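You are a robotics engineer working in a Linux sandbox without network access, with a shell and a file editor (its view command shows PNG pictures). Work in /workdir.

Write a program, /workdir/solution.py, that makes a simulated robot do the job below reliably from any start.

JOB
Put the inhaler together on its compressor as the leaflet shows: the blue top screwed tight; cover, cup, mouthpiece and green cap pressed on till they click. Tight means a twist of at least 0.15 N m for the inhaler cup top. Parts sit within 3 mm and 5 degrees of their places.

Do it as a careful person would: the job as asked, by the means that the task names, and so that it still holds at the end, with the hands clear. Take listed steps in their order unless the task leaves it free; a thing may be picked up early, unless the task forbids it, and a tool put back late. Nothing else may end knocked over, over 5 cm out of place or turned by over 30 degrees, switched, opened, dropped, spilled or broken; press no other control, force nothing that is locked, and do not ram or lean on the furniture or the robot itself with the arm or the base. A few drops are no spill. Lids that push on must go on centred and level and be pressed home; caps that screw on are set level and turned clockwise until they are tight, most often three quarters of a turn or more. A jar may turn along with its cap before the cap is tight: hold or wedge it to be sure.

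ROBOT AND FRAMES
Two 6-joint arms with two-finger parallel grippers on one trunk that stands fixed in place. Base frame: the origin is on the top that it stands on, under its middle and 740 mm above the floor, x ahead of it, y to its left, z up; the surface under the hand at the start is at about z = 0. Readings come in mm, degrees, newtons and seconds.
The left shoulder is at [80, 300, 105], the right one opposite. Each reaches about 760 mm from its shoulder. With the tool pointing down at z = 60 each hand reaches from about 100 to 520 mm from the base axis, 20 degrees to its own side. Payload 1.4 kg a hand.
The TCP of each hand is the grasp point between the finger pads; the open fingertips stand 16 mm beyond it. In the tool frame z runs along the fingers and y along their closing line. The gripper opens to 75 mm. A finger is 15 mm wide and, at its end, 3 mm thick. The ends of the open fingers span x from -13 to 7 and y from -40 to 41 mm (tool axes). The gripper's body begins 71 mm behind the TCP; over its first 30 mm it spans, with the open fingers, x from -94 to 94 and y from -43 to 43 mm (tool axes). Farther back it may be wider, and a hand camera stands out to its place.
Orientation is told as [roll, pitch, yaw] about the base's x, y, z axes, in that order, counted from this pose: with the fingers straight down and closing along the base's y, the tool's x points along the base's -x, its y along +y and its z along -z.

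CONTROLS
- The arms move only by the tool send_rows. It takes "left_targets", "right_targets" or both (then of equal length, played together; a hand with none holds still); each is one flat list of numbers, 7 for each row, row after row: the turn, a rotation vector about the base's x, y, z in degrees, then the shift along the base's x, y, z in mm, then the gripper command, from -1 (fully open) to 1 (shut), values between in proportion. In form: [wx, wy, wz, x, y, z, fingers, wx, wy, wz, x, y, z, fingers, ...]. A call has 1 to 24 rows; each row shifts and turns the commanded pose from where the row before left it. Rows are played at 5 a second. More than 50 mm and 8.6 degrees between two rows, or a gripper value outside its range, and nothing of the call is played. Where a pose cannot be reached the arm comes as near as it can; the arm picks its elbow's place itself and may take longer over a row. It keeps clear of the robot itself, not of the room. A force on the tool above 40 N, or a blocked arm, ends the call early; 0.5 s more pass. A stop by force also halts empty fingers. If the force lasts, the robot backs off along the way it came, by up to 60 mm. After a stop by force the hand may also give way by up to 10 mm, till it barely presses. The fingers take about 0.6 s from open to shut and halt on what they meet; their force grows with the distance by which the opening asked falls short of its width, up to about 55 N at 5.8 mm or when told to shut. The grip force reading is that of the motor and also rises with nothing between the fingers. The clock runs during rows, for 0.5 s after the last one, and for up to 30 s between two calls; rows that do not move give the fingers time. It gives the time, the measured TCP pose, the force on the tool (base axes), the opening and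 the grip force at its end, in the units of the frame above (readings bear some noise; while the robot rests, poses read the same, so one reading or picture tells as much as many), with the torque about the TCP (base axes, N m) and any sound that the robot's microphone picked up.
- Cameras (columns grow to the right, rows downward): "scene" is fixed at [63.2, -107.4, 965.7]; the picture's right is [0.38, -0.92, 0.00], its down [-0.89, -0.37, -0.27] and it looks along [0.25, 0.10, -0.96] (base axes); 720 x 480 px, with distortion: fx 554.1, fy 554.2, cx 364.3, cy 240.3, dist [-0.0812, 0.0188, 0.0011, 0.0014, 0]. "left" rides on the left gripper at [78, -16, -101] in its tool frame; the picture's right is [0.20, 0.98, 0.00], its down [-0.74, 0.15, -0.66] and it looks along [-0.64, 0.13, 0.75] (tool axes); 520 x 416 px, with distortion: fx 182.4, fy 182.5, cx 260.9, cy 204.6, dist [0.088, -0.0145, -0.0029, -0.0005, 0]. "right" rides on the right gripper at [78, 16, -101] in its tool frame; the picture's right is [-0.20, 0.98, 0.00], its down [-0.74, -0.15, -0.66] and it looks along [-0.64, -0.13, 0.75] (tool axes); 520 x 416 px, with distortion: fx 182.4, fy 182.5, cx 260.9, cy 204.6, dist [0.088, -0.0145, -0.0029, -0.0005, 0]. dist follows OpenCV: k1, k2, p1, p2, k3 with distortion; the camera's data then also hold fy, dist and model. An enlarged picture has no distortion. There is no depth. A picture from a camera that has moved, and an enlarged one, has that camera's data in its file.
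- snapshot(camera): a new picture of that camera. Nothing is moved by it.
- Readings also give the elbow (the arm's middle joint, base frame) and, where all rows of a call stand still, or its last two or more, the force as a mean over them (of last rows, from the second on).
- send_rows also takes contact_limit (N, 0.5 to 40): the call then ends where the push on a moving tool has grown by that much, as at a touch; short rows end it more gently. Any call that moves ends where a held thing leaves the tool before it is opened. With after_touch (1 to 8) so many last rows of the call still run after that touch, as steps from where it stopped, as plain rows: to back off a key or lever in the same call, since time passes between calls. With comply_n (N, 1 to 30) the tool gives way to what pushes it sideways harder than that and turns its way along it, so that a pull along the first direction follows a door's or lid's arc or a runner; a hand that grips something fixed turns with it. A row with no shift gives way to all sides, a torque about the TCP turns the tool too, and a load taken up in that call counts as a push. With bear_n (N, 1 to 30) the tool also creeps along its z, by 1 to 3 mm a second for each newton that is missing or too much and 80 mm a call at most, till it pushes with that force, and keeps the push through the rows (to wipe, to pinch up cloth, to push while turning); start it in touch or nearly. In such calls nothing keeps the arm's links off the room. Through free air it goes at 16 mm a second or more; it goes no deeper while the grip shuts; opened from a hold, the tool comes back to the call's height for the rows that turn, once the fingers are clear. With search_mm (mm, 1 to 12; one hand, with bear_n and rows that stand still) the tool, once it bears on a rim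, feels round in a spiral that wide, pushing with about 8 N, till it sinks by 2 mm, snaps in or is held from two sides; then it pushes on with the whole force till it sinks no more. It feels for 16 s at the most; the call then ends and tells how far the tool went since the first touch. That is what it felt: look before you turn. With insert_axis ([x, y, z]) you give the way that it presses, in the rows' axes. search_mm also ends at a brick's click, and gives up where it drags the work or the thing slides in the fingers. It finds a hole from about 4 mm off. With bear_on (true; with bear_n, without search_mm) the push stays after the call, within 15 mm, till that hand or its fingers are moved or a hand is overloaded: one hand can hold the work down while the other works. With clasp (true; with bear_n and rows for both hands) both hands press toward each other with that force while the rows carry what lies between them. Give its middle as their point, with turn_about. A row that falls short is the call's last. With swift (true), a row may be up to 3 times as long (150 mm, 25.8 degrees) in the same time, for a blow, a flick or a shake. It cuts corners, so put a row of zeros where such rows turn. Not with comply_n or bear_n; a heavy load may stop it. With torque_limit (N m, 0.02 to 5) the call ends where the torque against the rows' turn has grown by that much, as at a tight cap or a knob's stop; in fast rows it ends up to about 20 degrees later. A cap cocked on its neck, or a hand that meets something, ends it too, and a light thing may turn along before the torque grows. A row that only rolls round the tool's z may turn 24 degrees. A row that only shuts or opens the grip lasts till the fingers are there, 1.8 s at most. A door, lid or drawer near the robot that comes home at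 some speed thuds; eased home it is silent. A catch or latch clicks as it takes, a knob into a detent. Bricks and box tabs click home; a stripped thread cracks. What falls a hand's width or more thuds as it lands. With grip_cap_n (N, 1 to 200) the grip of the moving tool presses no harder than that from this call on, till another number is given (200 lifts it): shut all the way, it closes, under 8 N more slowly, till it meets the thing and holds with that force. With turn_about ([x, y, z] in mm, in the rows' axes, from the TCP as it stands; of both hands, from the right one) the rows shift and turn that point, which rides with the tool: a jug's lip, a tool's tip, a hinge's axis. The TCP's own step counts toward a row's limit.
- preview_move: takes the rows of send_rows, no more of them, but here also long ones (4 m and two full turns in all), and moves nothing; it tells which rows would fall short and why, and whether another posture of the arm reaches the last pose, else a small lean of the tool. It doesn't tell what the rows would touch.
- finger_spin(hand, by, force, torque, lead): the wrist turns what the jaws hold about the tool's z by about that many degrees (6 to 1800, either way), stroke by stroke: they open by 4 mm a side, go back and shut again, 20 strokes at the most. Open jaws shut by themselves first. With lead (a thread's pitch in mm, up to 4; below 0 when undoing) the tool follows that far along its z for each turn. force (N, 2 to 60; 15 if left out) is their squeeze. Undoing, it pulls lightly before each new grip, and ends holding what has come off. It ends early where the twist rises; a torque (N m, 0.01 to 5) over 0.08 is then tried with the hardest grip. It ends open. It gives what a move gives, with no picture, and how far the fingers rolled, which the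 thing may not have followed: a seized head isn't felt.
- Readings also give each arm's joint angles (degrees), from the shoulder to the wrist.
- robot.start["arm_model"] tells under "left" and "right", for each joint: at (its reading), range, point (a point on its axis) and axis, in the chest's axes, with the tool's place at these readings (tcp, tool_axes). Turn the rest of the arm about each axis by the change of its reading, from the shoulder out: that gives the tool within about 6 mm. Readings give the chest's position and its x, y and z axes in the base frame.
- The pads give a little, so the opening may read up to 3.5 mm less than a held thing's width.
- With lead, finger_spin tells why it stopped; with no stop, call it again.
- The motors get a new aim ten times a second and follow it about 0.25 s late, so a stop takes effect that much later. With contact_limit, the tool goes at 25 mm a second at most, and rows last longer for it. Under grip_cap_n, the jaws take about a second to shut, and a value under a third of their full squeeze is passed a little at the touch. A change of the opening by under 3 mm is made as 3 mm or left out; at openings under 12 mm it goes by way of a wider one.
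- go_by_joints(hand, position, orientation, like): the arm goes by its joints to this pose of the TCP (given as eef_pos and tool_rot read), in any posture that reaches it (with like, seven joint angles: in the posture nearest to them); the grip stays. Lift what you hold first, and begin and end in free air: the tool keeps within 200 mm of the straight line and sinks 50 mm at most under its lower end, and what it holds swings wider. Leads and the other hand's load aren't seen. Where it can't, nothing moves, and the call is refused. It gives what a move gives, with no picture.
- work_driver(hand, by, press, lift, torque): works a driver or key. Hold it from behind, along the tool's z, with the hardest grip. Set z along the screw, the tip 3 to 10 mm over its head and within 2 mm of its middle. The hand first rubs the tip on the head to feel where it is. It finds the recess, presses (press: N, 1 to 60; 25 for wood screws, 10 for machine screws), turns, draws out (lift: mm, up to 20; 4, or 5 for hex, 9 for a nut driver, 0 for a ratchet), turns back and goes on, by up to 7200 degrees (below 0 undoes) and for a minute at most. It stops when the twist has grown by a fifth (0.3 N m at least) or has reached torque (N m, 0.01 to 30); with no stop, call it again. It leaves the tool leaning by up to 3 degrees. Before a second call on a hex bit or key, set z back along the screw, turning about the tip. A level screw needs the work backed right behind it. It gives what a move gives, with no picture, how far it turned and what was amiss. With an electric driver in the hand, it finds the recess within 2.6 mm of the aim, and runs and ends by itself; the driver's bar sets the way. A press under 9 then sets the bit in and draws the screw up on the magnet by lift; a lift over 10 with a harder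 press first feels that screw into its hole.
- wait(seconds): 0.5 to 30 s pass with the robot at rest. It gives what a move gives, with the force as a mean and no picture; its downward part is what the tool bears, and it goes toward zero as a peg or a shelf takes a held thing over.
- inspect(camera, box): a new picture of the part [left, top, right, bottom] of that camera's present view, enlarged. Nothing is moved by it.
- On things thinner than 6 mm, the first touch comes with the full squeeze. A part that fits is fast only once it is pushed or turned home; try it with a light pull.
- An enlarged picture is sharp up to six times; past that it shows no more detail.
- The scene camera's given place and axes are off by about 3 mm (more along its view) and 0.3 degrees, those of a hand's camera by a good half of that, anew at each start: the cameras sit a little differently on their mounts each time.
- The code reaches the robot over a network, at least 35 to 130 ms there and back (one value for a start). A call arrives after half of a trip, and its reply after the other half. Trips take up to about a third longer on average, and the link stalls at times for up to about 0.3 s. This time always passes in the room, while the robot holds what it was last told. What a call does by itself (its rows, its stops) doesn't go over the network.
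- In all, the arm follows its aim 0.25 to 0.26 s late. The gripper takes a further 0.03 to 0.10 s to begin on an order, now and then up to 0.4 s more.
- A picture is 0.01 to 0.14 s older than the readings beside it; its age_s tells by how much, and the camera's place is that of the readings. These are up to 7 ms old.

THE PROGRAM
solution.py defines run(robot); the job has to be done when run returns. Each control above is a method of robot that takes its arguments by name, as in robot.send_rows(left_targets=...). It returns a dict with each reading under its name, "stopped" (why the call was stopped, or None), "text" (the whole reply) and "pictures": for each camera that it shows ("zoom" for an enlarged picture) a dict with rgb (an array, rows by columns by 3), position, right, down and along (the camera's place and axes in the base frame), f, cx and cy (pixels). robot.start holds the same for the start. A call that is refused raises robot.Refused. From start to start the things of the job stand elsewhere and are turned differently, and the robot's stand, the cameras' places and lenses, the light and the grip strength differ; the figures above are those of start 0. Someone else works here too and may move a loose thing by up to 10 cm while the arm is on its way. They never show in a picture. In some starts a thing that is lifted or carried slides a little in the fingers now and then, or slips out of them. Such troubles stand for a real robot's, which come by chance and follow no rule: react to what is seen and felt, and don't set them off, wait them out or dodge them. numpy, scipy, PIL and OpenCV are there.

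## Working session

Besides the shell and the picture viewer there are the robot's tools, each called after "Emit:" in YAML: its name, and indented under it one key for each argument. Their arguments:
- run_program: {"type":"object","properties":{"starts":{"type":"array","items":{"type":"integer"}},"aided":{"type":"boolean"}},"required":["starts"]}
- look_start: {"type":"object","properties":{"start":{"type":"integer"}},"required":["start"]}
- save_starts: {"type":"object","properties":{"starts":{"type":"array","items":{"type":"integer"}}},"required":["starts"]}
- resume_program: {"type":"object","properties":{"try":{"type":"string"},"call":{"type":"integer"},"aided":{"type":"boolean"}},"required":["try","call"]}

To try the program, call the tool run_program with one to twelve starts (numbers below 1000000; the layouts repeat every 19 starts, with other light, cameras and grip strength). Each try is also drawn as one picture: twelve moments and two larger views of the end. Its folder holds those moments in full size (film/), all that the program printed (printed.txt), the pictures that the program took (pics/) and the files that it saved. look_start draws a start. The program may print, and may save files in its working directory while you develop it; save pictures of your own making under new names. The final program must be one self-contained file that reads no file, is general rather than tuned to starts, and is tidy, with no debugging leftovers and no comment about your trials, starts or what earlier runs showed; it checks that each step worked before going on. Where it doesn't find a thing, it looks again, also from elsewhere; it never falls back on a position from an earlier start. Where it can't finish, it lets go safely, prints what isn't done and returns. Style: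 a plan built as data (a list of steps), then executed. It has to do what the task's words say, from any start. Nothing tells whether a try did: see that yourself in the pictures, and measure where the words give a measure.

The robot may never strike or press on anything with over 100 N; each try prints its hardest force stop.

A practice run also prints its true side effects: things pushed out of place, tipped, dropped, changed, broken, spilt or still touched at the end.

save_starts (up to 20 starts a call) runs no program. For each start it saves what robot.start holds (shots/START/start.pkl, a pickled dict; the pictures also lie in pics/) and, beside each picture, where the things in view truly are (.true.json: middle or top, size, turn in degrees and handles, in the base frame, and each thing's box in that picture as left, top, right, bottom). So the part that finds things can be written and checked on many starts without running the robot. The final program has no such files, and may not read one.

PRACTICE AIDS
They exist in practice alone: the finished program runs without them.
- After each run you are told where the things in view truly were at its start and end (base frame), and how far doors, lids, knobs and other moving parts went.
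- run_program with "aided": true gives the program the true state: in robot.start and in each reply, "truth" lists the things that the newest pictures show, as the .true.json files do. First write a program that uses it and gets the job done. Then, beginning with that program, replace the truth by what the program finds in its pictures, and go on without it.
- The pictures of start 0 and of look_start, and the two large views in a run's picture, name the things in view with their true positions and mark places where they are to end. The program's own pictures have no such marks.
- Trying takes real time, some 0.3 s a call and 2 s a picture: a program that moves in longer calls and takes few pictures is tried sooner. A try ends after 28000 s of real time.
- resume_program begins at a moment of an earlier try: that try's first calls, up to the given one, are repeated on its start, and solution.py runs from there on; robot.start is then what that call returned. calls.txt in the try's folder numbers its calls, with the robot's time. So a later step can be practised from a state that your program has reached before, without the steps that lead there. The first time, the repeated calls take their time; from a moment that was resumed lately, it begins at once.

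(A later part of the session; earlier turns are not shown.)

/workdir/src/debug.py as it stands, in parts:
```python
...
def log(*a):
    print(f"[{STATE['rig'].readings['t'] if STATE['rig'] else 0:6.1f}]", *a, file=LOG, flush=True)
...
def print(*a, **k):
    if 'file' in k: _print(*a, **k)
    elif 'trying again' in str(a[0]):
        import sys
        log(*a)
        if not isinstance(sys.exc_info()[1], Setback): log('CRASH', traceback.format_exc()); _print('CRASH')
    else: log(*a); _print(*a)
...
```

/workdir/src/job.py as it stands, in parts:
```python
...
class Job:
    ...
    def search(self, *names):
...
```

Emit:
run_program:
  starts: [64,83,82,76,78,79,80,81,85,86,87,89]
  aided: true

```text
start 64: the program ran to its end; ended at 1084 s after 592 calls; force stops 0; side effects: none; picture: runs/028_start64/film.png
truly, at the start (base frame, mm): inhaler compressor middle [380.0, 41.0, 49.0], turned -86.0 degrees; felt air filter middle [126.0, 238.0, 9.0], turned -92.0 degrees; mist jet cone middle [306.0, 225.0, 31.0], turned 118.0 degrees; air filter cover middle [148.0, 170.0, 20.0], turned 169.0 degrees; inhaler medicine cup middle [196.0, -18.0, 27.0], turned 59.0 degrees; inhaler cup top middle [408.0, -240.0, 29.0], turned -66.0 degrees; inhaler mouthpiece middle [316.0, -135.0, 20.0], turned 53.0 degrees; air valve cap middle [157.0, 352.0, 7.0], turned 135.0 degrees; inhaler leaflet middle [561.0, 40.0, 133.0], turned -90.0 degrees; blue work board middle [289.0, 10.0, 11.0], turned -90.0 degrees
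truly, at the end (base frame, mm): inhaler compressor middle [381.0, 41.0, 49.0], turned -86.0 degrees; mist jet cone middle [384.0, 1.0, 115.0], turned 165.0 degrees; air filter cover middle [378.0, 87.0, 89.0], turned 20.0 degrees; inhaler medicine cup middle [384.0, 1.0, 100.0], turned -174.0 degrees; inhaler cup top middle [384.0, 1.0, 136.0], turned -61.0 degrees; inhaler mouthpiece middle [366.0, 0.0, 164.0], turned -86.0 degrees; air valve cap middle [384.0, 1.0, 185.0], turned -87.0 degrees
truly, parts that move: left sliding door slides from 0 (shut) to 519 (open) mm: 519 at the start, 519 to 519 on the way, 519 at the end
The inhaler is put together.

start 83: the program ran to its end; ended at 1015 s after 552 calls; force stops 0; side effects: none; picture: runs/028_start83/film.png
truly, at the start (base frame, mm): inhaler compressor middle [380.0, 41.0, 49.0], turned -86.0 degrees; felt air filter middle [126.0, 238.0, 9.0], turned -92.0 degrees; mist jet cone middle [306.0, 225.0, 31.0], turned 118.0 degrees; air filter cover middle [148.0, 170.0, 20.0], turned 169.0 degrees; inhaler medicine cup middle [196.0, -18.0, 27.0], turned 59.0 degrees; inhaler cup top middle [408.0, -240.0, 29.0], turned -66.0 degrees; inhaler mouthpiece middle [316.0, -135.0, 20.0], turned 53.0 degrees; air valve cap middle [157.0, 352.0, 7.0], turned 135.0 degrees; inhaler leaflet middle [561.0, 40.0, 133.0], turned -90.0 degrees; blue work board middle [289.0, 10.0, 11.0], turned -90.0 degrees
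truly, at the end (base frame, mm): inhaler compressor middle [380.0, 41.0, 49.0], turned -87.0 degrees; mist jet cone middle [382.0, 1.0, 115.0], turned 151.0 degrees; air filter cover middle [378.0, 87.0, 89.0], turned 22.0 degrees; inhaler medicine cup middle [382.0, 1.0, 100.0], turned 172.0 degrees; inhaler cup top middle [382.0, 1.0, 136.0], turned -57.0 degrees; inhaler mouthpiece middle [364.0, 0.0, 164.0], turned -87.0 degrees; air valve cap middle [382.0, 1.0, 185.0], turned -88.0 degrees
truly, parts that move: left sliding door slides from 0 (shut) to 519 (open) mm: 519 at the start, 519 to 519 on the way, 519 at the end
The inhaler is put together.

start 82: the program ran to its end; ended at 1225 s after 692 calls; force stops 0; side effects: none; picture: runs/028_start82/film.png
truly, at the start (base frame, mm): inhaler compressor middle [339.0, 10.0, 49.0], turned -90.0 degrees; felt air filter middle [251.0, -25.0, 19.0], turned -106.0 degrees; mist jet cone middle [424.0, 168.0, 31.0], turned 46.0 degrees; air filter cover middle [290.0, 198.0, 21.0], turned 164.0 degrees; inhaler medicine cup middle [282.0, -222.0, 27.0], turned -120.0 degrees; inhaler cup top middle [454.0, -295.0, 21.0], turned 2.0 degrees; inhaler mouthpiece middle [445.0, 51.0, 20.0], turned -148.0 degrees; air valve cap middle [178.0, 313.0, 7.0], turned -108.0 degrees; blue work board middle [339.0, 10.0, 11.0], turned -90.0 degrees; inhaler leaflet middle [611.0, 37.0, 133.0], turned -89.0 degrees
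truly, at the end (base frame, mm): inhaler compressor middle [339.0, 11.0, 49.0], turned -90.0 degrees; air filter cover middle [339.0, 57.0, 89.0], turned 59.0 degrees; inhaler medicine cup middle [339.0, -29.0, 100.0], turned -90.0 degrees; inhaler cup top middle [339.0, -29.0, 136.0], turned -133.0 degrees; inhaler mouthpiece middle [321.0, -30.0, 164.0], turned -90.0 degrees; air valve cap middle [339.0, -30.0, 185.0], turned -4.0 degrees
The inhaler is put together.

start 76: the program ran to its end; ended at 1001 s after 545 calls; force stops 0; side effects: none; picture: runs/028_start76/film.png
truly, at the start (base frame, mm): inhaler compressor middle [418.0, -25.0, 49.0], turned 89.0 degrees; felt air filter middle [185.0, 12.0, 9.0], turned -91.0 degrees; mist jet cone middle [352.0, 183.0, 31.0], turned -60.0 degrees; air filter cover middle [290.0, 127.0, 21.0], turned 45.0 degrees; inhaler medicine cup middle [286.0, -98.0, 27.0], turned -12.0 degrees; inhaler cup top middle [369.0, -220.0, 29.0], turned -138.0 degrees; inhaler mouthpiece middle [371.0, -152.0, 31.0], turned -94.0 degrees; air valve cap middle [265.0, 263.0, 15.0], turned 148.0 degrees; blue work board middle [335.0, 11.0, 11.0], turned -94.0 degrees; inhaler leaflet middle [614.0, -44.0, 133.0], turned -88.0 degrees
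truly, at the end (base frame, mm): inhaler compressor middle [418.0, -24.0, 49.0], turned 89.0 degrees; mist jet cone middle [418.0, 16.0, 115.0], turned 14.0 degrees; air filter cover middle [417.0, -70.0, 89.0], turned -61.0 degrees; inhaler medicine cup middle [418.0, 16.0, 100.0], turned 179.0 degrees; inhaler cup top middle [418.0, 16.0, 136.0], turned -109.0 degrees; inhaler mouthpiece middle [437.0, 16.0, 164.0], turned 89.0 degrees; air valve cap middle [418.0, 16.0, 185.0], turned 104.0 degrees
truly, parts that move: left sliding door slides from 0 (shut) to 519 (open) mm: 519 at the start, 519 to 519 on the way, 519 at the end
The inhaler is put together.

start 78: the program ran to its end; ended at 1069 s after 612 calls; force stops 0; side effects: none; picture: runs/028_start78/film.png
truly, at the start (base frame, mm): inhaler compressor middle [408.0, 136.0, 49.0], turned 92.0 degrees; felt air filter middle [265.0, 87.0, 19.0], turned 27.0 degrees; mist jet cone middle [429.0, 14.0, 31.0], turned 126.0 degrees; air filter cover middle [447.0, 333.0, 21.0], turned -165.0 degrees; inhaler medicine cup middle [228.0, -117.0, 27.0], turned -14.0 degrees; inhaler cup top middle [429.0, -139.0, 29.0], turned 35.0 degrees; inhaler mouthpiece middle [324.0, 42.0, 20.0], turned -75.0 degrees; air valve cap middle [205.0, 408.0, 7.0], turned -35.0 degrees; blue work board middle [335.0, 93.0, 11.0], turned -88.0 degrees; inhaler leaflet middle [595.0, 97.0, 133.0], turned -90.0 degrees
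truly, at the end (base frame, mm): inhaler compressor middle [408.0, 136.0, 49.0], turned 92.0 degrees; mist jet cone middle [407.0, 175.0, 115.0], turned 126.0 degrees; air filter cover middle [409.0, 90.0, 89.0], turned 120.0 degrees; inhaler medicine cup middle [407.0, 176.0, 100.0], turned -163.0 degrees; inhaler cup top middle [407.0, 176.0, 136.0], turned 77.0 degrees; inhaler mouthpiece middle [425.0, 176.0, 164.0], turned 91.0 degrees; air valve cap middle [407.0, 176.0, 185.0], turned -33.0 degrees
truly, parts that move: left sliding door slides from 0 (shut) to 519 (open) mm: 519 at the start, 519 to 519 on the way, 519 at the end
The inhaler is put together.

start 79: the program ran to its end; ended at 874 s after 487 calls; force stops 0; side effects: none; picture: runs/028_start79/film.png
truly, at the start (base frame, mm): inhaler compressor middle [339.0, -90.0, 49.0], turned -90.0 degrees; felt air filter middle [226.0, 105.0, 19.0], turned -16.0 degrees; mist jet cone middle [437.0, -48.0, 31.0], turned 152.0 degrees; air filter cover middle [225.0, -162.0, 21.0], turned -70.0 degrees; inhaler medicine cup middle [216.0, -48.0, 27.0], turned -64.0 degrees; inhaler cup top middle [437.0, -353.0, 29.0], turned 173.0 degrees; inhaler mouthpiece middle [442.0, -280.0, 20.0], turned 113.0 degrees; air valve cap middle [116.0, 164.0, 7.0], turned 158.0 degrees; blue work board middle [339.0, -90.0, 11.0], turned -90.0 degrees; inhaler leaflet middle [602.0, -31.0, 133.0], turned -88.0 degrees
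truly, at the end (base frame, mm): inhaler compressor middle [339.0, -90.0, 49.0], turned -91.0 degrees; air filter cover middle [339.0, -44.0, 89.0], turned -176.0 degrees; inhaler medicine cup middle [338.0, -130.0, 100.0], turned -108.0 degrees; inhaler cup top middle [338.0, -130.0, 136.0], turned -158.0 degrees; inhaler mouthpiece middle [320.0, -129.0, 164.0], turned -93.0 degrees; air valve cap middle [338.0, -130.0, 185.0], turned 37.0 degrees
truly, parts that move: left sliding door slides from 0 (shut) to 519 (open) mm: 519 at the start, 519 to 519 on the way, 519 at the end
The inhaler is put together.

start 80: the program ran to its end; ended at 1018 s after 598 calls; force stops 0; side effects: none; picture: runs/028_start80/film.png
truly, at the start (base frame, mm): inhaler compressor middle [339.0, 60.0, 49.0], turned -90.0 degrees; felt air filter middle [305.0, 176.0, 19.0], turned 175.0 degrees; mist jet cone middle [435.0, 170.0, 31.0], turned 171.0 degrees; air filter cover middle [228.0, 193.0, 21.0], turned 66.0 degrees; inhaler medicine cup middle [188.0, 146.0, 22.0], turned 112.0 degrees; inhaler cup top middle [375.0, -203.0, 29.0], turned 58.0 degrees; inhaler mouthpiece middle [454.0, 17.0, 20.0], turned 167.0 degrees; air valve cap middle [206.0, 334.0, 11.0], turned -179.0 degrees; blue work board middle [339.0, 60.0, 11.0], turned -90.0 degrees; inhaler leaflet middle [614.0, 53.0, 133.0], turned -91.0 degrees
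truly, at the end (base frame, mm): inhaler compressor middle [339.0, 60.0, 49.0], turned -90.0 degrees; mist jet cone middle [339.0, 20.0, 115.0], turned -70.0 degrees; air filter cover middle [339.0, 106.0, 89.0], turned -84.0 degrees; inhaler medicine cup middle [339.0, 20.0, 100.0], turned -80.0 degrees; inhaler cup top middle [339.0, 20.0, 136.0], turned 53.0 degrees; inhaler mouthpiece middle [320.0, 21.0, 163.0], turned -93.0 degrees; air valve cap middle [338.0, 20.0, 185.0], turned 46.0 degrees
truly, parts that move: left sliding door slides from 0 (shut) to 519 (open) mm: 519 at the start, 519 to 519 on the way, 519 at the end
The inhaler is put together.

start 81: the program ran to its end; ended at 1170 s after 650 calls; force stops 0; side effects: none; picture: runs/028_start81/film.png
truly, at the start (base frame, mm): inhaler compressor middle [369.0, 54.0, 49.0], turned -97.0 degrees; felt air filter middle [216.0, 23.0, 19.0], turned 167.0 degrees; mist jet cone middle [410.0, 205.0, 31.0], turned 147.0 degrees; air filter cover middle [336.0, 278.0, 19.0], turned -21.0 degrees; inhaler medicine cup middle [120.0, -135.0, 19.0], turned 8.0 degrees; inhaler cup top middle [365.0, -229.0, 29.0], turned -87.0 degrees; inhaler mouthpiece middle [454.0, -82.0, 20.0], turned -69.0 degrees; air valve cap middle [276.0, 342.0, 7.0], turned 61.0 degrees; blue work board middle [337.0, 5.0, 11.0], turned -87.0 degrees; inhaler leaflet middle [608.0, -37.0, 133.0], turned -91.0 degrees
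truly, at the end (base frame, mm): inhaler compressor middle [367.0, 55.0, 49.0], turned -99.0 degrees; mist jet cone middle [361.0, 16.0, 115.0], turned 121.0 degrees; air filter cover middle [374.0, 101.0, 89.0], turned 179.0 degrees; inhaler medicine cup middle [361.0, 16.0, 100.0], turned -86.0 degrees; inhaler cup top middle [361.0, 16.0, 136.0], turned -68.0 degrees; inhaler mouthpiece middle [343.0, 18.0, 164.0], turned -98.0 degrees; air valve cap middle [361.0, 16.0, 185.0], turned 58.0 degrees
truly, parts that move: left sliding door slides from 0 (shut) to 519 (open) mm: 519 at the start, 519 to 519 on the way, 519 at the end
The inhaler is put together.

start 85: the program ran to its end; ended at 774 s after 433 calls; force stops 0; side effects: none; picture: runs/028_start85/film.png
truly, at the start (base frame, mm): inhaler compressor middle [392.0, 101.0, 49.0], turned 104.0 degrees; felt air filter middle [248.0, 14.0, 19.0], turned -174.0 degrees; mist jet cone middle [392.0, 243.0, 31.0], turned -22.0 degrees; air filter cover middle [220.0, 273.0, 21.0], turned 173.0 degrees; inhaler medicine cup middle [216.0, 79.0, 27.0], turned -87.0 degrees; inhaler cup top middle [363.0, -171.0, 26.0], turned 144.0 degrees; inhaler mouthpiece middle [393.0, -82.0, 20.0], turned -20.0 degrees; air valve cap middle [206.0, 372.0, 12.0], turned 65.0 degrees; blue work board middle [339.0, 110.0, 11.0], turned -90.0 degrees; inhaler leaflet middle [604.0, 57.0, 133.0], turned -87.0 degrees
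truly, at the end (base frame, mm): inhaler compressor middle [392.0, 101.0, 49.0], turned 104.0 degrees; mist jet cone middle [383.0, 139.0, 115.0], turned -23.0 degrees; air filter cover middle [403.0, 56.0, 89.0], turned 50.0 degrees; inhaler medicine cup middle [383.0, 140.0, 100.0], turned 92.0 degrees; inhaler cup top middle [383.0, 140.0, 136.0], turned -142.0 degrees; inhaler mouthpiece middle [401.0, 144.0, 164.0], turned 104.0 degrees; air valve cap middle [383.0, 140.0, 185.0], turned -59.0 degrees; blue work board middle [339.0, 110.0, 11.0], turned -90.0 degrees
truly, parts that move: left sliding door slides from 0 (shut) to 519 (open) mm: 519 at the start, 519 to 519 on the way, 519 at the end
The inhaler is put together.

start 86: the program ran to its end; ended at 1161 s after 668 calls; force stops 0; side effects: none; picture: runs/028_start86/film.png
truly, at the start (base frame, mm): inhaler compressor middle [354.0, 21.0, 49.0], turned -54.0 degrees; felt air filter middle [220.0, 244.0, 19.0], turned 64.0 degrees; mist jet cone middle [463.0, 163.0, 31.0], turned -58.0 degrees; air filter cover middle [442.0, 253.0, 21.0], turned -2.0 degrees; inhaler medicine cup middle [241.0, -220.0, 27.0], turned -49.0 degrees; inhaler cup top middle [391.0, -235.0, 29.0], turned 20.0 degrees; inhaler mouthpiece middle [375.0, -160.0, 20.0], turned 109.0 degrees; air valve cap middle [240.0, 370.0, 7.0], turned 75.0 degrees; blue work board middle [339.0, 10.0, 11.0], turned -90.0 degrees; inhaler leaflet middle [617.0, 58.0, 133.0], turned -91.0 degrees
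truly, at the end (base frame, mm): inhaler compressor middle [354.0, 21.0, 49.0], turned -54.0 degrees; mist jet cone middle [377.0, -11.0, 115.0], turned -172.0 degrees; air filter cover middle [327.0, 58.0, 89.0], turned -48.0 degrees; inhaler medicine cup middle [377.0, -11.0, 100.0], turned -84.0 degrees; inhaler cup top middle [377.0, -11.0, 136.0], turned 55.0 degrees; inhaler mouthpiece middle [362.0, -22.0, 163.0], turned -55.0 degrees; air valve cap middle [377.0, -11.0, 185.0], turned 36.0 degrees
truly, parts that move: left sliding door slides from 0 (shut) to 519 (open) mm: 519 at the start, 519 to 519 on the way, 519 at the end
The inhaler is put together.

start 87: the program ran to its end; ended at 876 s after 488 calls; force stops 0; side effects: none; picture: runs/028_start87/film.png
truly, at the start (base frame, mm): inhaler compressor middle [348.0, 175.0, 49.0], turned 83.0 degrees; felt air filter middle [208.0, 11.0, 19.0], turned -2.0 degrees; mist jet cone middle [406.0, 307.0, 31.0], turned 106.0 degrees; air filter cover middle [459.0, 340.0, 21.0], turned -66.0 degrees; inhaler medicine cup middle [262.0, -15.0, 27.0], turned 14.0 degrees; inhaler cup top middle [424.0, -209.0, 21.0], turned -44.0 degrees; inhaler mouthpiece middle [364.0, -89.0, 20.0], turned -22.0 degrees; air valve cap middle [251.0, 373.0, 15.0], turned 35.0 degrees; blue work board middle [339.0, 110.0, 11.0], turned -90.0 degrees; inhaler leaflet middle [616.0, -21.0, 133.0], turned -90.0 degrees
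truly, at the end (base frame, mm): inhaler compressor middle [349.0, 174.0, 49.0], turned 83.0 degrees; mist jet cone middle [354.0, 214.0, 115.0], turned 129.0 degrees; air filter cover middle [343.0, 129.0, 89.0], turned -103.0 degrees; inhaler medicine cup middle [354.0, 214.0, 100.0], turned 142.0 degrees; inhaler cup top middle [354.0, 214.0, 136.0], turned -6.0 degrees; inhaler mouthpiece middle [372.0, 212.0, 164.0], turned 83.0 degrees; air valve cap middle [354.0, 214.0, 185.0], turned -77.0 degrees; blue work board middle [339.0, 110.0, 11.0], turned -90.0 degrees
truly, parts that move: left sliding door slides from 0 (shut) to 519 (open) mm: 519 at the start, 519 to 519 on the way, 519 at the end
The inhaler is put together.

start 89: the program ran to its end; ended at 1037 s after 600 calls; force stops 0; side effects: none; picture: runs/028_start89/film.png
truly, at the start (base frame, mm): inhaler compressor middle [342.0, -39.0, 49.0], turned 165.0 degrees; felt air filter middle [249.0, 111.0, 19.0], turned 105.0 degrees; mist jet cone middle [414.0, 177.0, 31.0], turned 75.0 degrees; air filter cover middle [422.0, 251.0, 21.0], turned 93.0 degrees; inhaler medicine cup middle [207.0, 36.0, 27.0], turned 169.0 degrees; inhaler cup top middle [444.0, -220.0, 29.0], turned 136.0 degrees; inhaler mouthpiece middle [353.0, -188.0, 20.0], turned -137.0 degrees; air valve cap middle [283.0, 332.0, 7.0], turned -147.0 degrees; blue work board middle [339.0, 13.0, 11.0], turned -90.0 degrees; inhaler leaflet middle [621.0, 44.0, 133.0], turned -90.0 degrees
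truly, at the end (base frame, mm): inhaler compressor middle [342.0, -40.0, 49.0], turned 163.0 degrees; mist jet cone middle [303.0, -28.0, 115.0], turned 72.0 degrees; air filter cover middle [386.0, -53.0, 89.0], turned 10.0 degrees; inhaler medicine cup middle [303.0, -28.0, 100.0], turned 48.0 degrees; inhaler cup top middle [303.0, -28.0, 136.0], turned 148.0 degrees; inhaler mouthpiece middle [308.0, -10.0, 164.0], turned 165.0 degrees; air valve cap middle [303.0, -28.0, 185.0], turned -103.0 degrees
truly, parts that move: left sliding door slides from 0 (shut) to 519 (open) mm: 519 at the start, 519 to 519 on the way, 519 at the end
The inhaler is put together.
```

```bash
cd /workdir; cp -r src src_bak_028; grep -E "SETBACK|DROP|CRASH| lost " runs/028_*/log.txt | grep -v "torque\|twist" | cut -c6-190; for f in runs/028_*/log.txt; do echo -n "${f:5:11} "; grep "onseat mouthpiece" $f | sed -E 's/.*onseat mouthpiece ([0-9.a-z]+) .* yaw (-?[0-9.]+) [0-9]+s.*trueyaw (\S+) topyaw (\S+).*/\2|\3|\4/' | tail -5 | cut -c1-22 | tr '\n' ' '; echo -n " twist:"; grep "  twist" $f | tail -2 | sed -E 's/.*twist (\S+) .*/\1/' | tr '\n' ' '; echo; done; grep -h "seat cap miss" runs/028_*/log.txt | awk '{print $(NF-4),$(NF-3),$(NF-2),$NF}' | sort -k3 -n | sed -n '1,4p;$p'
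```

```text
028_start64/log.txt:[ 234.5] SETBACK the cup has slid in the fingers
028_start78/log.txt:[ 799.8] SETBACK the mouthpiece has slid in the fingers
028_start80/log.txt:[ 723.8] SETBACK the mouthpiece has slid in the fingers
028_start80/log.txt:[ 754.0] SETBACK the mouthpiece has slid in the fingers
028_start81/log.txt:[ 264.5] SETBACK the cup can't be lined up
028_start81/log.txt:[ 802.9] SETBACK the left arm stopped: stopped in row 21 (left hand): the held thing left the tool
028_start81/log.txt:[ 804.8] SETBACK the mouthpiece isn't in the hand
028_start81/log.txt:[ 804.8]   lost mouthpiece op 0.0 want 22.0 ov150 mouthpiece true [488.0, -113.0, 17.0] yaw 158.0 tilt 109 z [-8.0, 41.0]
028_start82/log.txt:[ 240.1] SETBACK the cup has slid in the fingers
028_start82/log.txt:[ 285.7] SETBACK the cup has slid in the fingers
028_start87/log.txt:[ 664.5] SETBACK the left arm stopped: stopped in row 6 (left hand): the held thing left the tool
028_start87/log.txt:[ 666.4] SETBACK the mouthpiece isn't in the hand
028_start87/log.txt:[ 666.4]   lost mouthpiece op 0.0 want 22.0 ov123 mouthpiece true [365.0, -96.0, 20.0] yaw -26.0 tilt 90 z [2.0, 38.0]
028_start64 -15.3|-15.0|25.0 -6.0|-6.0|25.0 -0.7|0.0|25.0 -0.8|0.0|25.0 -0.7|0.0|25.0  twist:0.02 0.56 
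028_start76 45.7|45.0|162.0 44.6|45.0|162.0 -0.3|0.0|162.0 -0.3|0.0|162.0 -0.2|0.0|162.0  twist:0.01 0.63 
028_start78 -0.4|-8.0|-15.0 -7.9|-8.0|-15.0 -8.3|-8.0|-15.0 -1.0|-1.0|-15.0 -1.2|-1.0|-15.0  twist:0.19 0.33 
028_start79 121.3|122.0|-67.0 121.9|122.0|-67.0 0.7|1.0|-67.0 -1.8|-2.0|-67.0 -1.9|-2.0|-67.0  twist:0.12 0.47 
028_start80 1.3|1.0|143.0 0.7|0.0|143.0 -2.6|-3.0|143.0 -2.3|-3.0|143.0 -2.4|-3.0|143.0  twist:0.13 0.63 
028_start81 105.8|106.0|31.0 105.0|106.0|31.0 -0.3|1.0|31.0 -0.4|1.0|31.0 -0.4|1.0|31.0  twist:0.22 0.32 
028_start82 51.3|51.0|-43.0 1.4|1.0|-43.0 0.7|0.0|-43.0 0.7|0.0|-43.0 0.7|0.0|-43.0  twist:0.06 0.31 
028_start83 -16.6|-16.0|30.0 -5.0|-4.0|30.0 -0.7|0.0|30.0 -0.9|0.0|30.0 -0.9|0.0|30.0  twist:0.02 0.64 
028_start85 1.3|1.0|114.0 7.8|7.0|114.0 0.7|0.0|114.0 0.7|0.0|114.0 0.4|0.0|114.0  twist:0.04 0.43 
028_start86 1.2|1.0|109.0 0.2|0.0|109.0 -5.4|-6.0|109.0 -1.1|-1.0|110.0 -1.0|-1.0|109.0  twist:0.04 0.47 
028_start87 30.3|30.0|-89.0 5.7|5.0|-89.0 1.1|0.0|-89.0 1.4|0.0|-89.0 0.2|0.0|-89.0  twist:0.17 0.37 
028_start89 27.4|29.0|-15.0 5.9|7.0|-15.0 0.4|2.0|-15.0 0.4|2.0|-15.0 0.6|2.0|-15.0  twist:0.02 0.60 
-0.4 1.9 -2.3 2
0.4 1.3 -2.3 2
-0.5 1.6 -1.9 2
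1.4 1.1 -1.7 1
0.4 1.2 1.1 1
```

```bash
cd /workdir; grep -h ">> " runs/028_*/log.txt | sed -E 's/^\[ *[0-9.]+\] +//; s/[0-9.]+/N/g' | cut -c1-110 | sort | uniq -c | sort -rn | head; cat runs/028_*/printed.txt | sort | uniq -c
```

```text
     48 >> send_rows None snap
     16 >> send_rows stopped in row N (left hand): the torque grew by the amount asked; the commanded pose is now the 
      5 >> send_rows stopped in row N (right hand): the torque grew by the amount asked; the commanded pose is now the
      2 >> send_rows stopped in row N (left hand): the held thing left the tool; the commanded pose is now the measure
     12 The inhaler is put together.
```

```bash
cd /workdir; for s in 81 87; do awk '/DONE top/{f=1} f{print} /lost mouthpiece/{c=3} c&&!--c{exit}' runs/028_start$s/log.txt | cut -c1-185; echo; done; echo; grep -hE "plan mouthpiece .* w 22" runs/02[3-8]_*/log.txt | wc -l; grep -hE "plan mouthpiece" runs/02[3-8]_*/log.txt | wc -l
```

```text
[ 754.5] DONE top real 912
[ 754.5] plan mouthpiece left final w 22.0 alpha 60 h 53 q [ 59  41  79  43 114 -99] [ 24   8  92  50  30 -56] 22.2s
[ 778.8]   wide l ok sup 0.67 n 126 [-1.2 -1.9  1.2] [ 0.3 -1.1  1.3] err [ 0.3  0.5  0.9  0.7  3.  -2.8  7.3 -9.6  2.2] ov147
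[ 778.8]  recognise mouthpiece 0.84 [448.2 -68.3  20.7] tilt 90 dir -159 3.7s ov148 mouthpiece true [453.0, -82.0, 21.0] yaw -72.0 tilt 90 z [2.0, 39.0]
[ 784.4]   atpick [-0.1  0.4  1.5] F [-0.2 -0.1 -0.8]
[ 789.2]   grip mouthpiece sup 0.69/0.69/0.69 n 225 [-1.5 -0.7  4.4] [-0.2 -1.1 -1.9] op 20.4 21.8 ov149
[ 789.2] plan mouthpiece left final w 22.0 alpha 59 h 54 q [ 59  41  74  50 115 -98] [ 24   8  90  53  32 -57] 17.7s
[ 802.0]    >> send_rows stopped in row 21 (left hand): the held thing left the tool; the commanded pose is now the measured one thud
[ 802.9] SETBACK the left arm stopped: stopped in row 21 (left hand): the held thing left the tool
[ 802.9] mouthpiece: the left arm stopped: stopped in row 21 (left hand): the held thing left the tool; the commanded pose is now the measured one; trying again
[ 804.8] SETBACK the mouthpiece isn't in the hand
[ 804.8]   lost mouthpiece op 0.0 want 22.0 ov150 mouthpiece true [488.0, -113.0, 17.0] yaw 158.0 tilt 109 z [-8.0, 41.0]
[ 818.4] onseat mouthpiece none ov151 mouthpiece true [488.0, -113.0, 17.0] yaw 158.0 tilt 109 z [-8.0, 41.0]
[ 818.4]  recognise mouthpiece 0.33 [  72.8 -214.3   14.3] tilt 90 dir -0 1.2s ov152 mouthpiece true [488.0, -113.0, 17.0] yaw 158.0 tilt 109 z [-8.0, 41.0]

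[ 626.5] DONE top real 767
[ 626.5] plan mouthpiece left final w 22.0 alpha 80 h 48 q [ 68  49  61  59 115 -48] [ -4 -44 150  -3  50 -12] 11.1s
[ 649.9]   wide l ok sup 0.89 n 86 [-1.7 -2.6  5.4] [-0.9  0.1  0.2] err [-0.8  0.6  0.2  0.2 -0.3  3.  -2.4  0.3 -4.5] ov121
[ 649.9]  recognise mouthpiece 0.89 [347.  -85.6  22.2] tilt 90 dir -112 1.7s ov122 mouthpiece true [364.0, -89.0, 21.0] yaw -25.0 tilt 90 z [2.0, 39.0]
[ 658.6]   atpick [-0.5  0.   1.6] F [-1.2  2.5 -0.1]
[ 663.7]    >> send_rows stopped in row 6 (left hand): the held thing left the tool; the commanded pose is now the measured one None
[ 664.5] SETBACK the left arm stopped: stopped in row 6 (left hand): the held thing left the tool
[ 664.5] mouthpiece: the left arm stopped: stopped in row 6 (left hand): the held thing left the tool; the commanded pose is now the measured one; trying again
[ 666.4] SETBACK the mouthpiece isn't in the hand
[ 666.4]   lost mouthpiece op 0.0 want 22.0 ov123 mouthpiece true [365.0, -96.0, 20.0] yaw -26.0 tilt 90 z [2.0, 38.0]
[ 682.1] onseat mouthpiece none ov124 mouthpiece true [365.0, -96.0, 20.0] yaw -26.0 tilt 90 z [2.0, 38.0]
[ 682.1]  recognise mouthpiece 0.86 [348.6 -90.5  22.4] tilt 90 dir -117 1.0s ov125 mouthpiece true [365.0, -96.0, 20.0] yaw -26.0 tilt 90 z [2.0, 38.0]


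57
166
```

```bash
cd /workdir; python - <<'E'
import re,glob,collections
st=collections.defaultdict(lambda:[0,0,0,[]])
for f in sorted(glob.glob('runs/02[4-8]_*/log.txt')):
    cur=None; plan=None
    for l in open(f):
        m=re.search(r'plan (\w+) (\w+) (\w+).* w (\S+) alpha (\d+) h (\S+)',l)
        if m: plan=(m[1],m[4],int(m[5]),int(m[6]))
        if ' turn ' in l: plan=None
        if 'atpick' in l and plan: cur=plan; st[cur[:2]][0]+=1; slid=False
        if cur and 'has slid' in l and 'SETBACK' in l and not slid: st[cur[:2]][1]+=1; slid=True; st[cur[:2]][3].append(('s',f[5:8]+f[14:16],*cur[2:]))
        if cur and ' lost ' in l: st[cur[:2]][2]+=1; st[cur[:2]][3].append(('L',f[5:8]+f[14:16],*cur[2:]))
for k,v in sorted(st.items()): print(k,v)
E
```

```text
('cap', '28.8') [52, 2, 0, [('s', '02653', 50, 17), ('s', '02719', 20, 18)]]
('cone', '12.0') [48, 3, 0, [('s', '02431', 30, 49), ('s', '02457', 30, 49), ('s', '02719', 40, 48)]]
('cover', '37.0') [49, 0, 0, []]
('cup', '37.8') [62, 2, 1, [('L', '02457', 60, 35), ('s', '02864', 90, 2), ('s', '02882', 60, 38)]]
('filter', '18.6') [53, 1, 0, [('s', '02625', 20, 28)]]
('mouthpiece', '22.0') [32, 4, 3, [('L', '02632', 90, 47), ('s', '02632', 90, 47), ('s', '02759', 70, 51), ('s', '02878', 90, 47), ('s', '02880', 90, 47), ('L', '02881', 60, 53), ('L', '02887', 80, 48)]]
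('mouthpiece', '28.9') [41, 0, 0, []]
('top', '22.7') [53, 0, 1, [('L', '02659', 40, 44)]]
('top', '43.6') [2, 0, 0, []]
```

```bash
cd /workdir; python - <<'E'
import re,glob,collections
for f in sorted(glob.glob('runs/02[6-8]_*/log.txt')):
    plan=None; out=[]
    for l in open(f):
        m=re.search(r'plan mouthpiece (\w+) (\w+).* w (\S+) alpha (\d+) h (\S+)',l)
        if m: plan=f'{m[1][0]}:{m[2][0]}:{m[3][:2]}/{m[4]}/{m[5]}'
        if ' turn ' in l or 'DONE' in l: plan=None
        if 'atpick' in l and plan: out.append(plan+' z'+l.split(']')[1].split()[-1])
        if plan and 'SETBACK' in l and 'stopped' not in l: out.append('!'+l.split('SETBACK')[1].split()[3])
        m=re.search(r'grip mouthpiece sup \S+ n \d+ \[(.*?)\] .* ov',l)
        if m and plan and out and 'g' not in out[-1] and out[-1][0]!='!': out[-1]+=' g'+','.join(m[1].split())
    s=int(f.split('start')[1].split('/')[0]); print(f[5:8],s,'L',s%19,' | '.join(out))
E
cat tools/t27.py
```

```text
026 25 L 6 l:v:28/60/10 z1.8 g1.4,-1.9,1. | l:v:28/60/9 z-1.8 g0.4,-1.1,0.8 | l:f:22/40/55 z1.8 g-0.6,-0.,-0.5
026 32 L 13 r:v:28/100/6 z1.1 g1.4,0.5,0.6 | r:f:22/90/47 z-0.3 | !in | r:f:22/90/47 z-0.3 g-2.8,3.1,25.9 | !slid
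026 36 L 17 r:v:28/110/3 z1.6 g-0.4,1.3,-0.2 | r:f:22/50/54 z-0.5 g1.,-1.,-0.1
026 41 L 3 r:v:28/130/0 z0.2 g1.,-1.3,-0.8 | r:f:22/90/47 z0.6 g-0.,-0.,0.3
026 49 L 11 l:f:22/80/48 z1.9 g1.2,-0.1,-0.5
026 50 L 12 r:v:28/90/9 z-0.7 g-0.6,-1.6,0.7 | r:f:22/60/53 z-2. g-0.9,1.5,-0.5
026 52 L 14 r:v:28/80/9 z-0.1 g0.3,1.5,1.7 | r:f:22/90/47 z0.1 g-0.5,-0.3,-0.8 | !be
026 53 L 15 r:f:22/90/47 z0. g1.2,0.2,1.9
026 57 L 0 l:f:28/50/40 z1.6 g-0.3,0.5,-0.2
026 59 L 2 
027 19 L 0 r:f:28/50/38 z0.9 g0.5,-0.2,-0.5
027 38 L 0 l:f:28/50/39 z1.2 g-0.3,0.8,0.7
027 58 L 1 r:f:22/70/51 z-1.4 g0.7,-0.5,2.6
027 59 L 2 l:f:22/70/51 z-0.2 g0.8,-1.3,0.2 | !slid
027 61 L 4 l:f:22/90/47 z1.4 g1.4,0.7,1.7
027 62 L 5 l:f:22/60/53 z1.7 g-1.3,0.8,0.8
027 64 L 7 r:f:22/70/51 z0.4 g-0.,-0.5,1.
027 65 L 8 r:v:28/110/3 z0.9 g0.6,1.8,1.3 | r:f:22/90/47 z1. g0.1,0.5,-0.6
027 66 L 9 l:f:22/80/48 z1.3 g0.7,0.3,0.5
027 67 L 10 l:v:28/100/3 z1.6 g0.6,3.1,4. | l:f:22/50/54 z-1.9 g-0.4,1.4,-0.1 | !where
027 73 L 16 l:v:28/90/9 z-0.8 g2.8,-1.4,2.5 | l:f:22/70/51 z-1.7 g0.3,-1.9,-0.2 | !where
027 75 L 18 r:f:22/90/47 z-0.7 g0.1,-0.2,1.9
028 64 L 7 r:f:22/70/51 z-0.5 g0.1,0.,1.2
028 76 L 0 l:f:28/50/39 z1.8 g-0.1,1.,0.1
028 78 L 2 l:f:22/90/47 z1.2 g1.4,0.9,0.2 | !slid
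028 79 L 3 r:v:28/130/-0 z1. g0.7,1.5,0.1 | r:f:22/90/47 z1.7 g0.8,0.7,0.8
028 80 L 4 l:f:22/90/47 z-1.5 g2.5,0.5,0.2 | !slid | !slid
028 81 L 5 l:f:22/60/53 z1.5 g-1.5,-0.7,4.4 | !in | r:v:28/130/-2 z1.4 g1.1,0.5,-1.1 | r:v:28/130/0 z1.2 g0.2,-0.5,1. | r:f:22/90/47 z-1.2 g1.1,0.1,-1.
028 82 L 6 l:v:28/60/9 z1.4 g0.9,-0.8,0.5 | l:f:22/40/55 z0.4 g-3.4,1.3,3.4
028 83 L 7 r:f:22/90/47 z-0.7 g-0.3,-0.5,1.1
028 85 L 9 l:f:22/80/48 z0.9 g2.2,-0.4,0.4
028 86 L 10 l:v:28/100/3 z1.3 g1.4,0.2,1. | l:f:22/90/47 z-0.2 g0.7,0.5,-0.6
028 87 L 11 l:f:22/80/48 z1.6 | !in | l:f:22/80/48 z-0.8 g0.3,-0.1,1.1
028 89 L 13 r:v:28/100/6 z0.8 g1.4,0.6,0.3 | r:f:22/90/47 z-2. g-0.4,-0.5,-0.4
exec(open('/workdir/tools/off.py').read())
D = 'runs/026_start59'
job = Job(Still(D)); W = job.world
for arm in job.arms: arm.told = chain(arm.hand, job.parkings(arm)[0])[0]
W.places.update(pickle.load(open(f'{D}/world.pkl', 'rb')))
W.fitted = ['filter', 'cover', 'cup', 'cone']
for n in W.fitted: W.places[n] = W.seat(n)
print('leaflet', W.places['leaflet'][:3, 3], bearing(W.places['leaflet'][:3, 0]), 'board', W.places['board'][:3, 3])
R = spin(2, 83) @ spin(1, 123); P = pose(R, np.array([484.5, -70.3, 18.1]) - R @ PARTS['top'].shape.centre); W.put('top', P); P = W.places['top']
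print('room of the part', W.room(apply(P, PARTS['top'].points), ('top',)).min())
W.shunned = [np.eye(4)]
holds = holds_of('top')
for skip in ((), ('leaflet',), ('board',), ('leaflet', 'board')):
    keep = {n: W.places[n] for n in skip}
    for n in skip: W.places[n] = shifted(keep[n], UP * -500) if n == 'board' else shifted(keep[n], (500, 0, 0))
    for arm in job.arms:
        c = strain(W, arm, holds, P, holds.costs, 25.0); print(skip, arm.hand, np.isfinite(c).sum(), c.min())
    W.places.update(keep)
import time
for i in range(4):
    t = time.time(); m = plan_move(W, job.arms, 'top'); print(m.arm.hand, m.final, m.goal[:3, 3], angle(m.goal[:3, 2], UP), bearing(m.goal[:3, 2]), m.arm.joints_at(m.pick), time.time() - t); W.put('top', m.goal)
    if m.final: break
```

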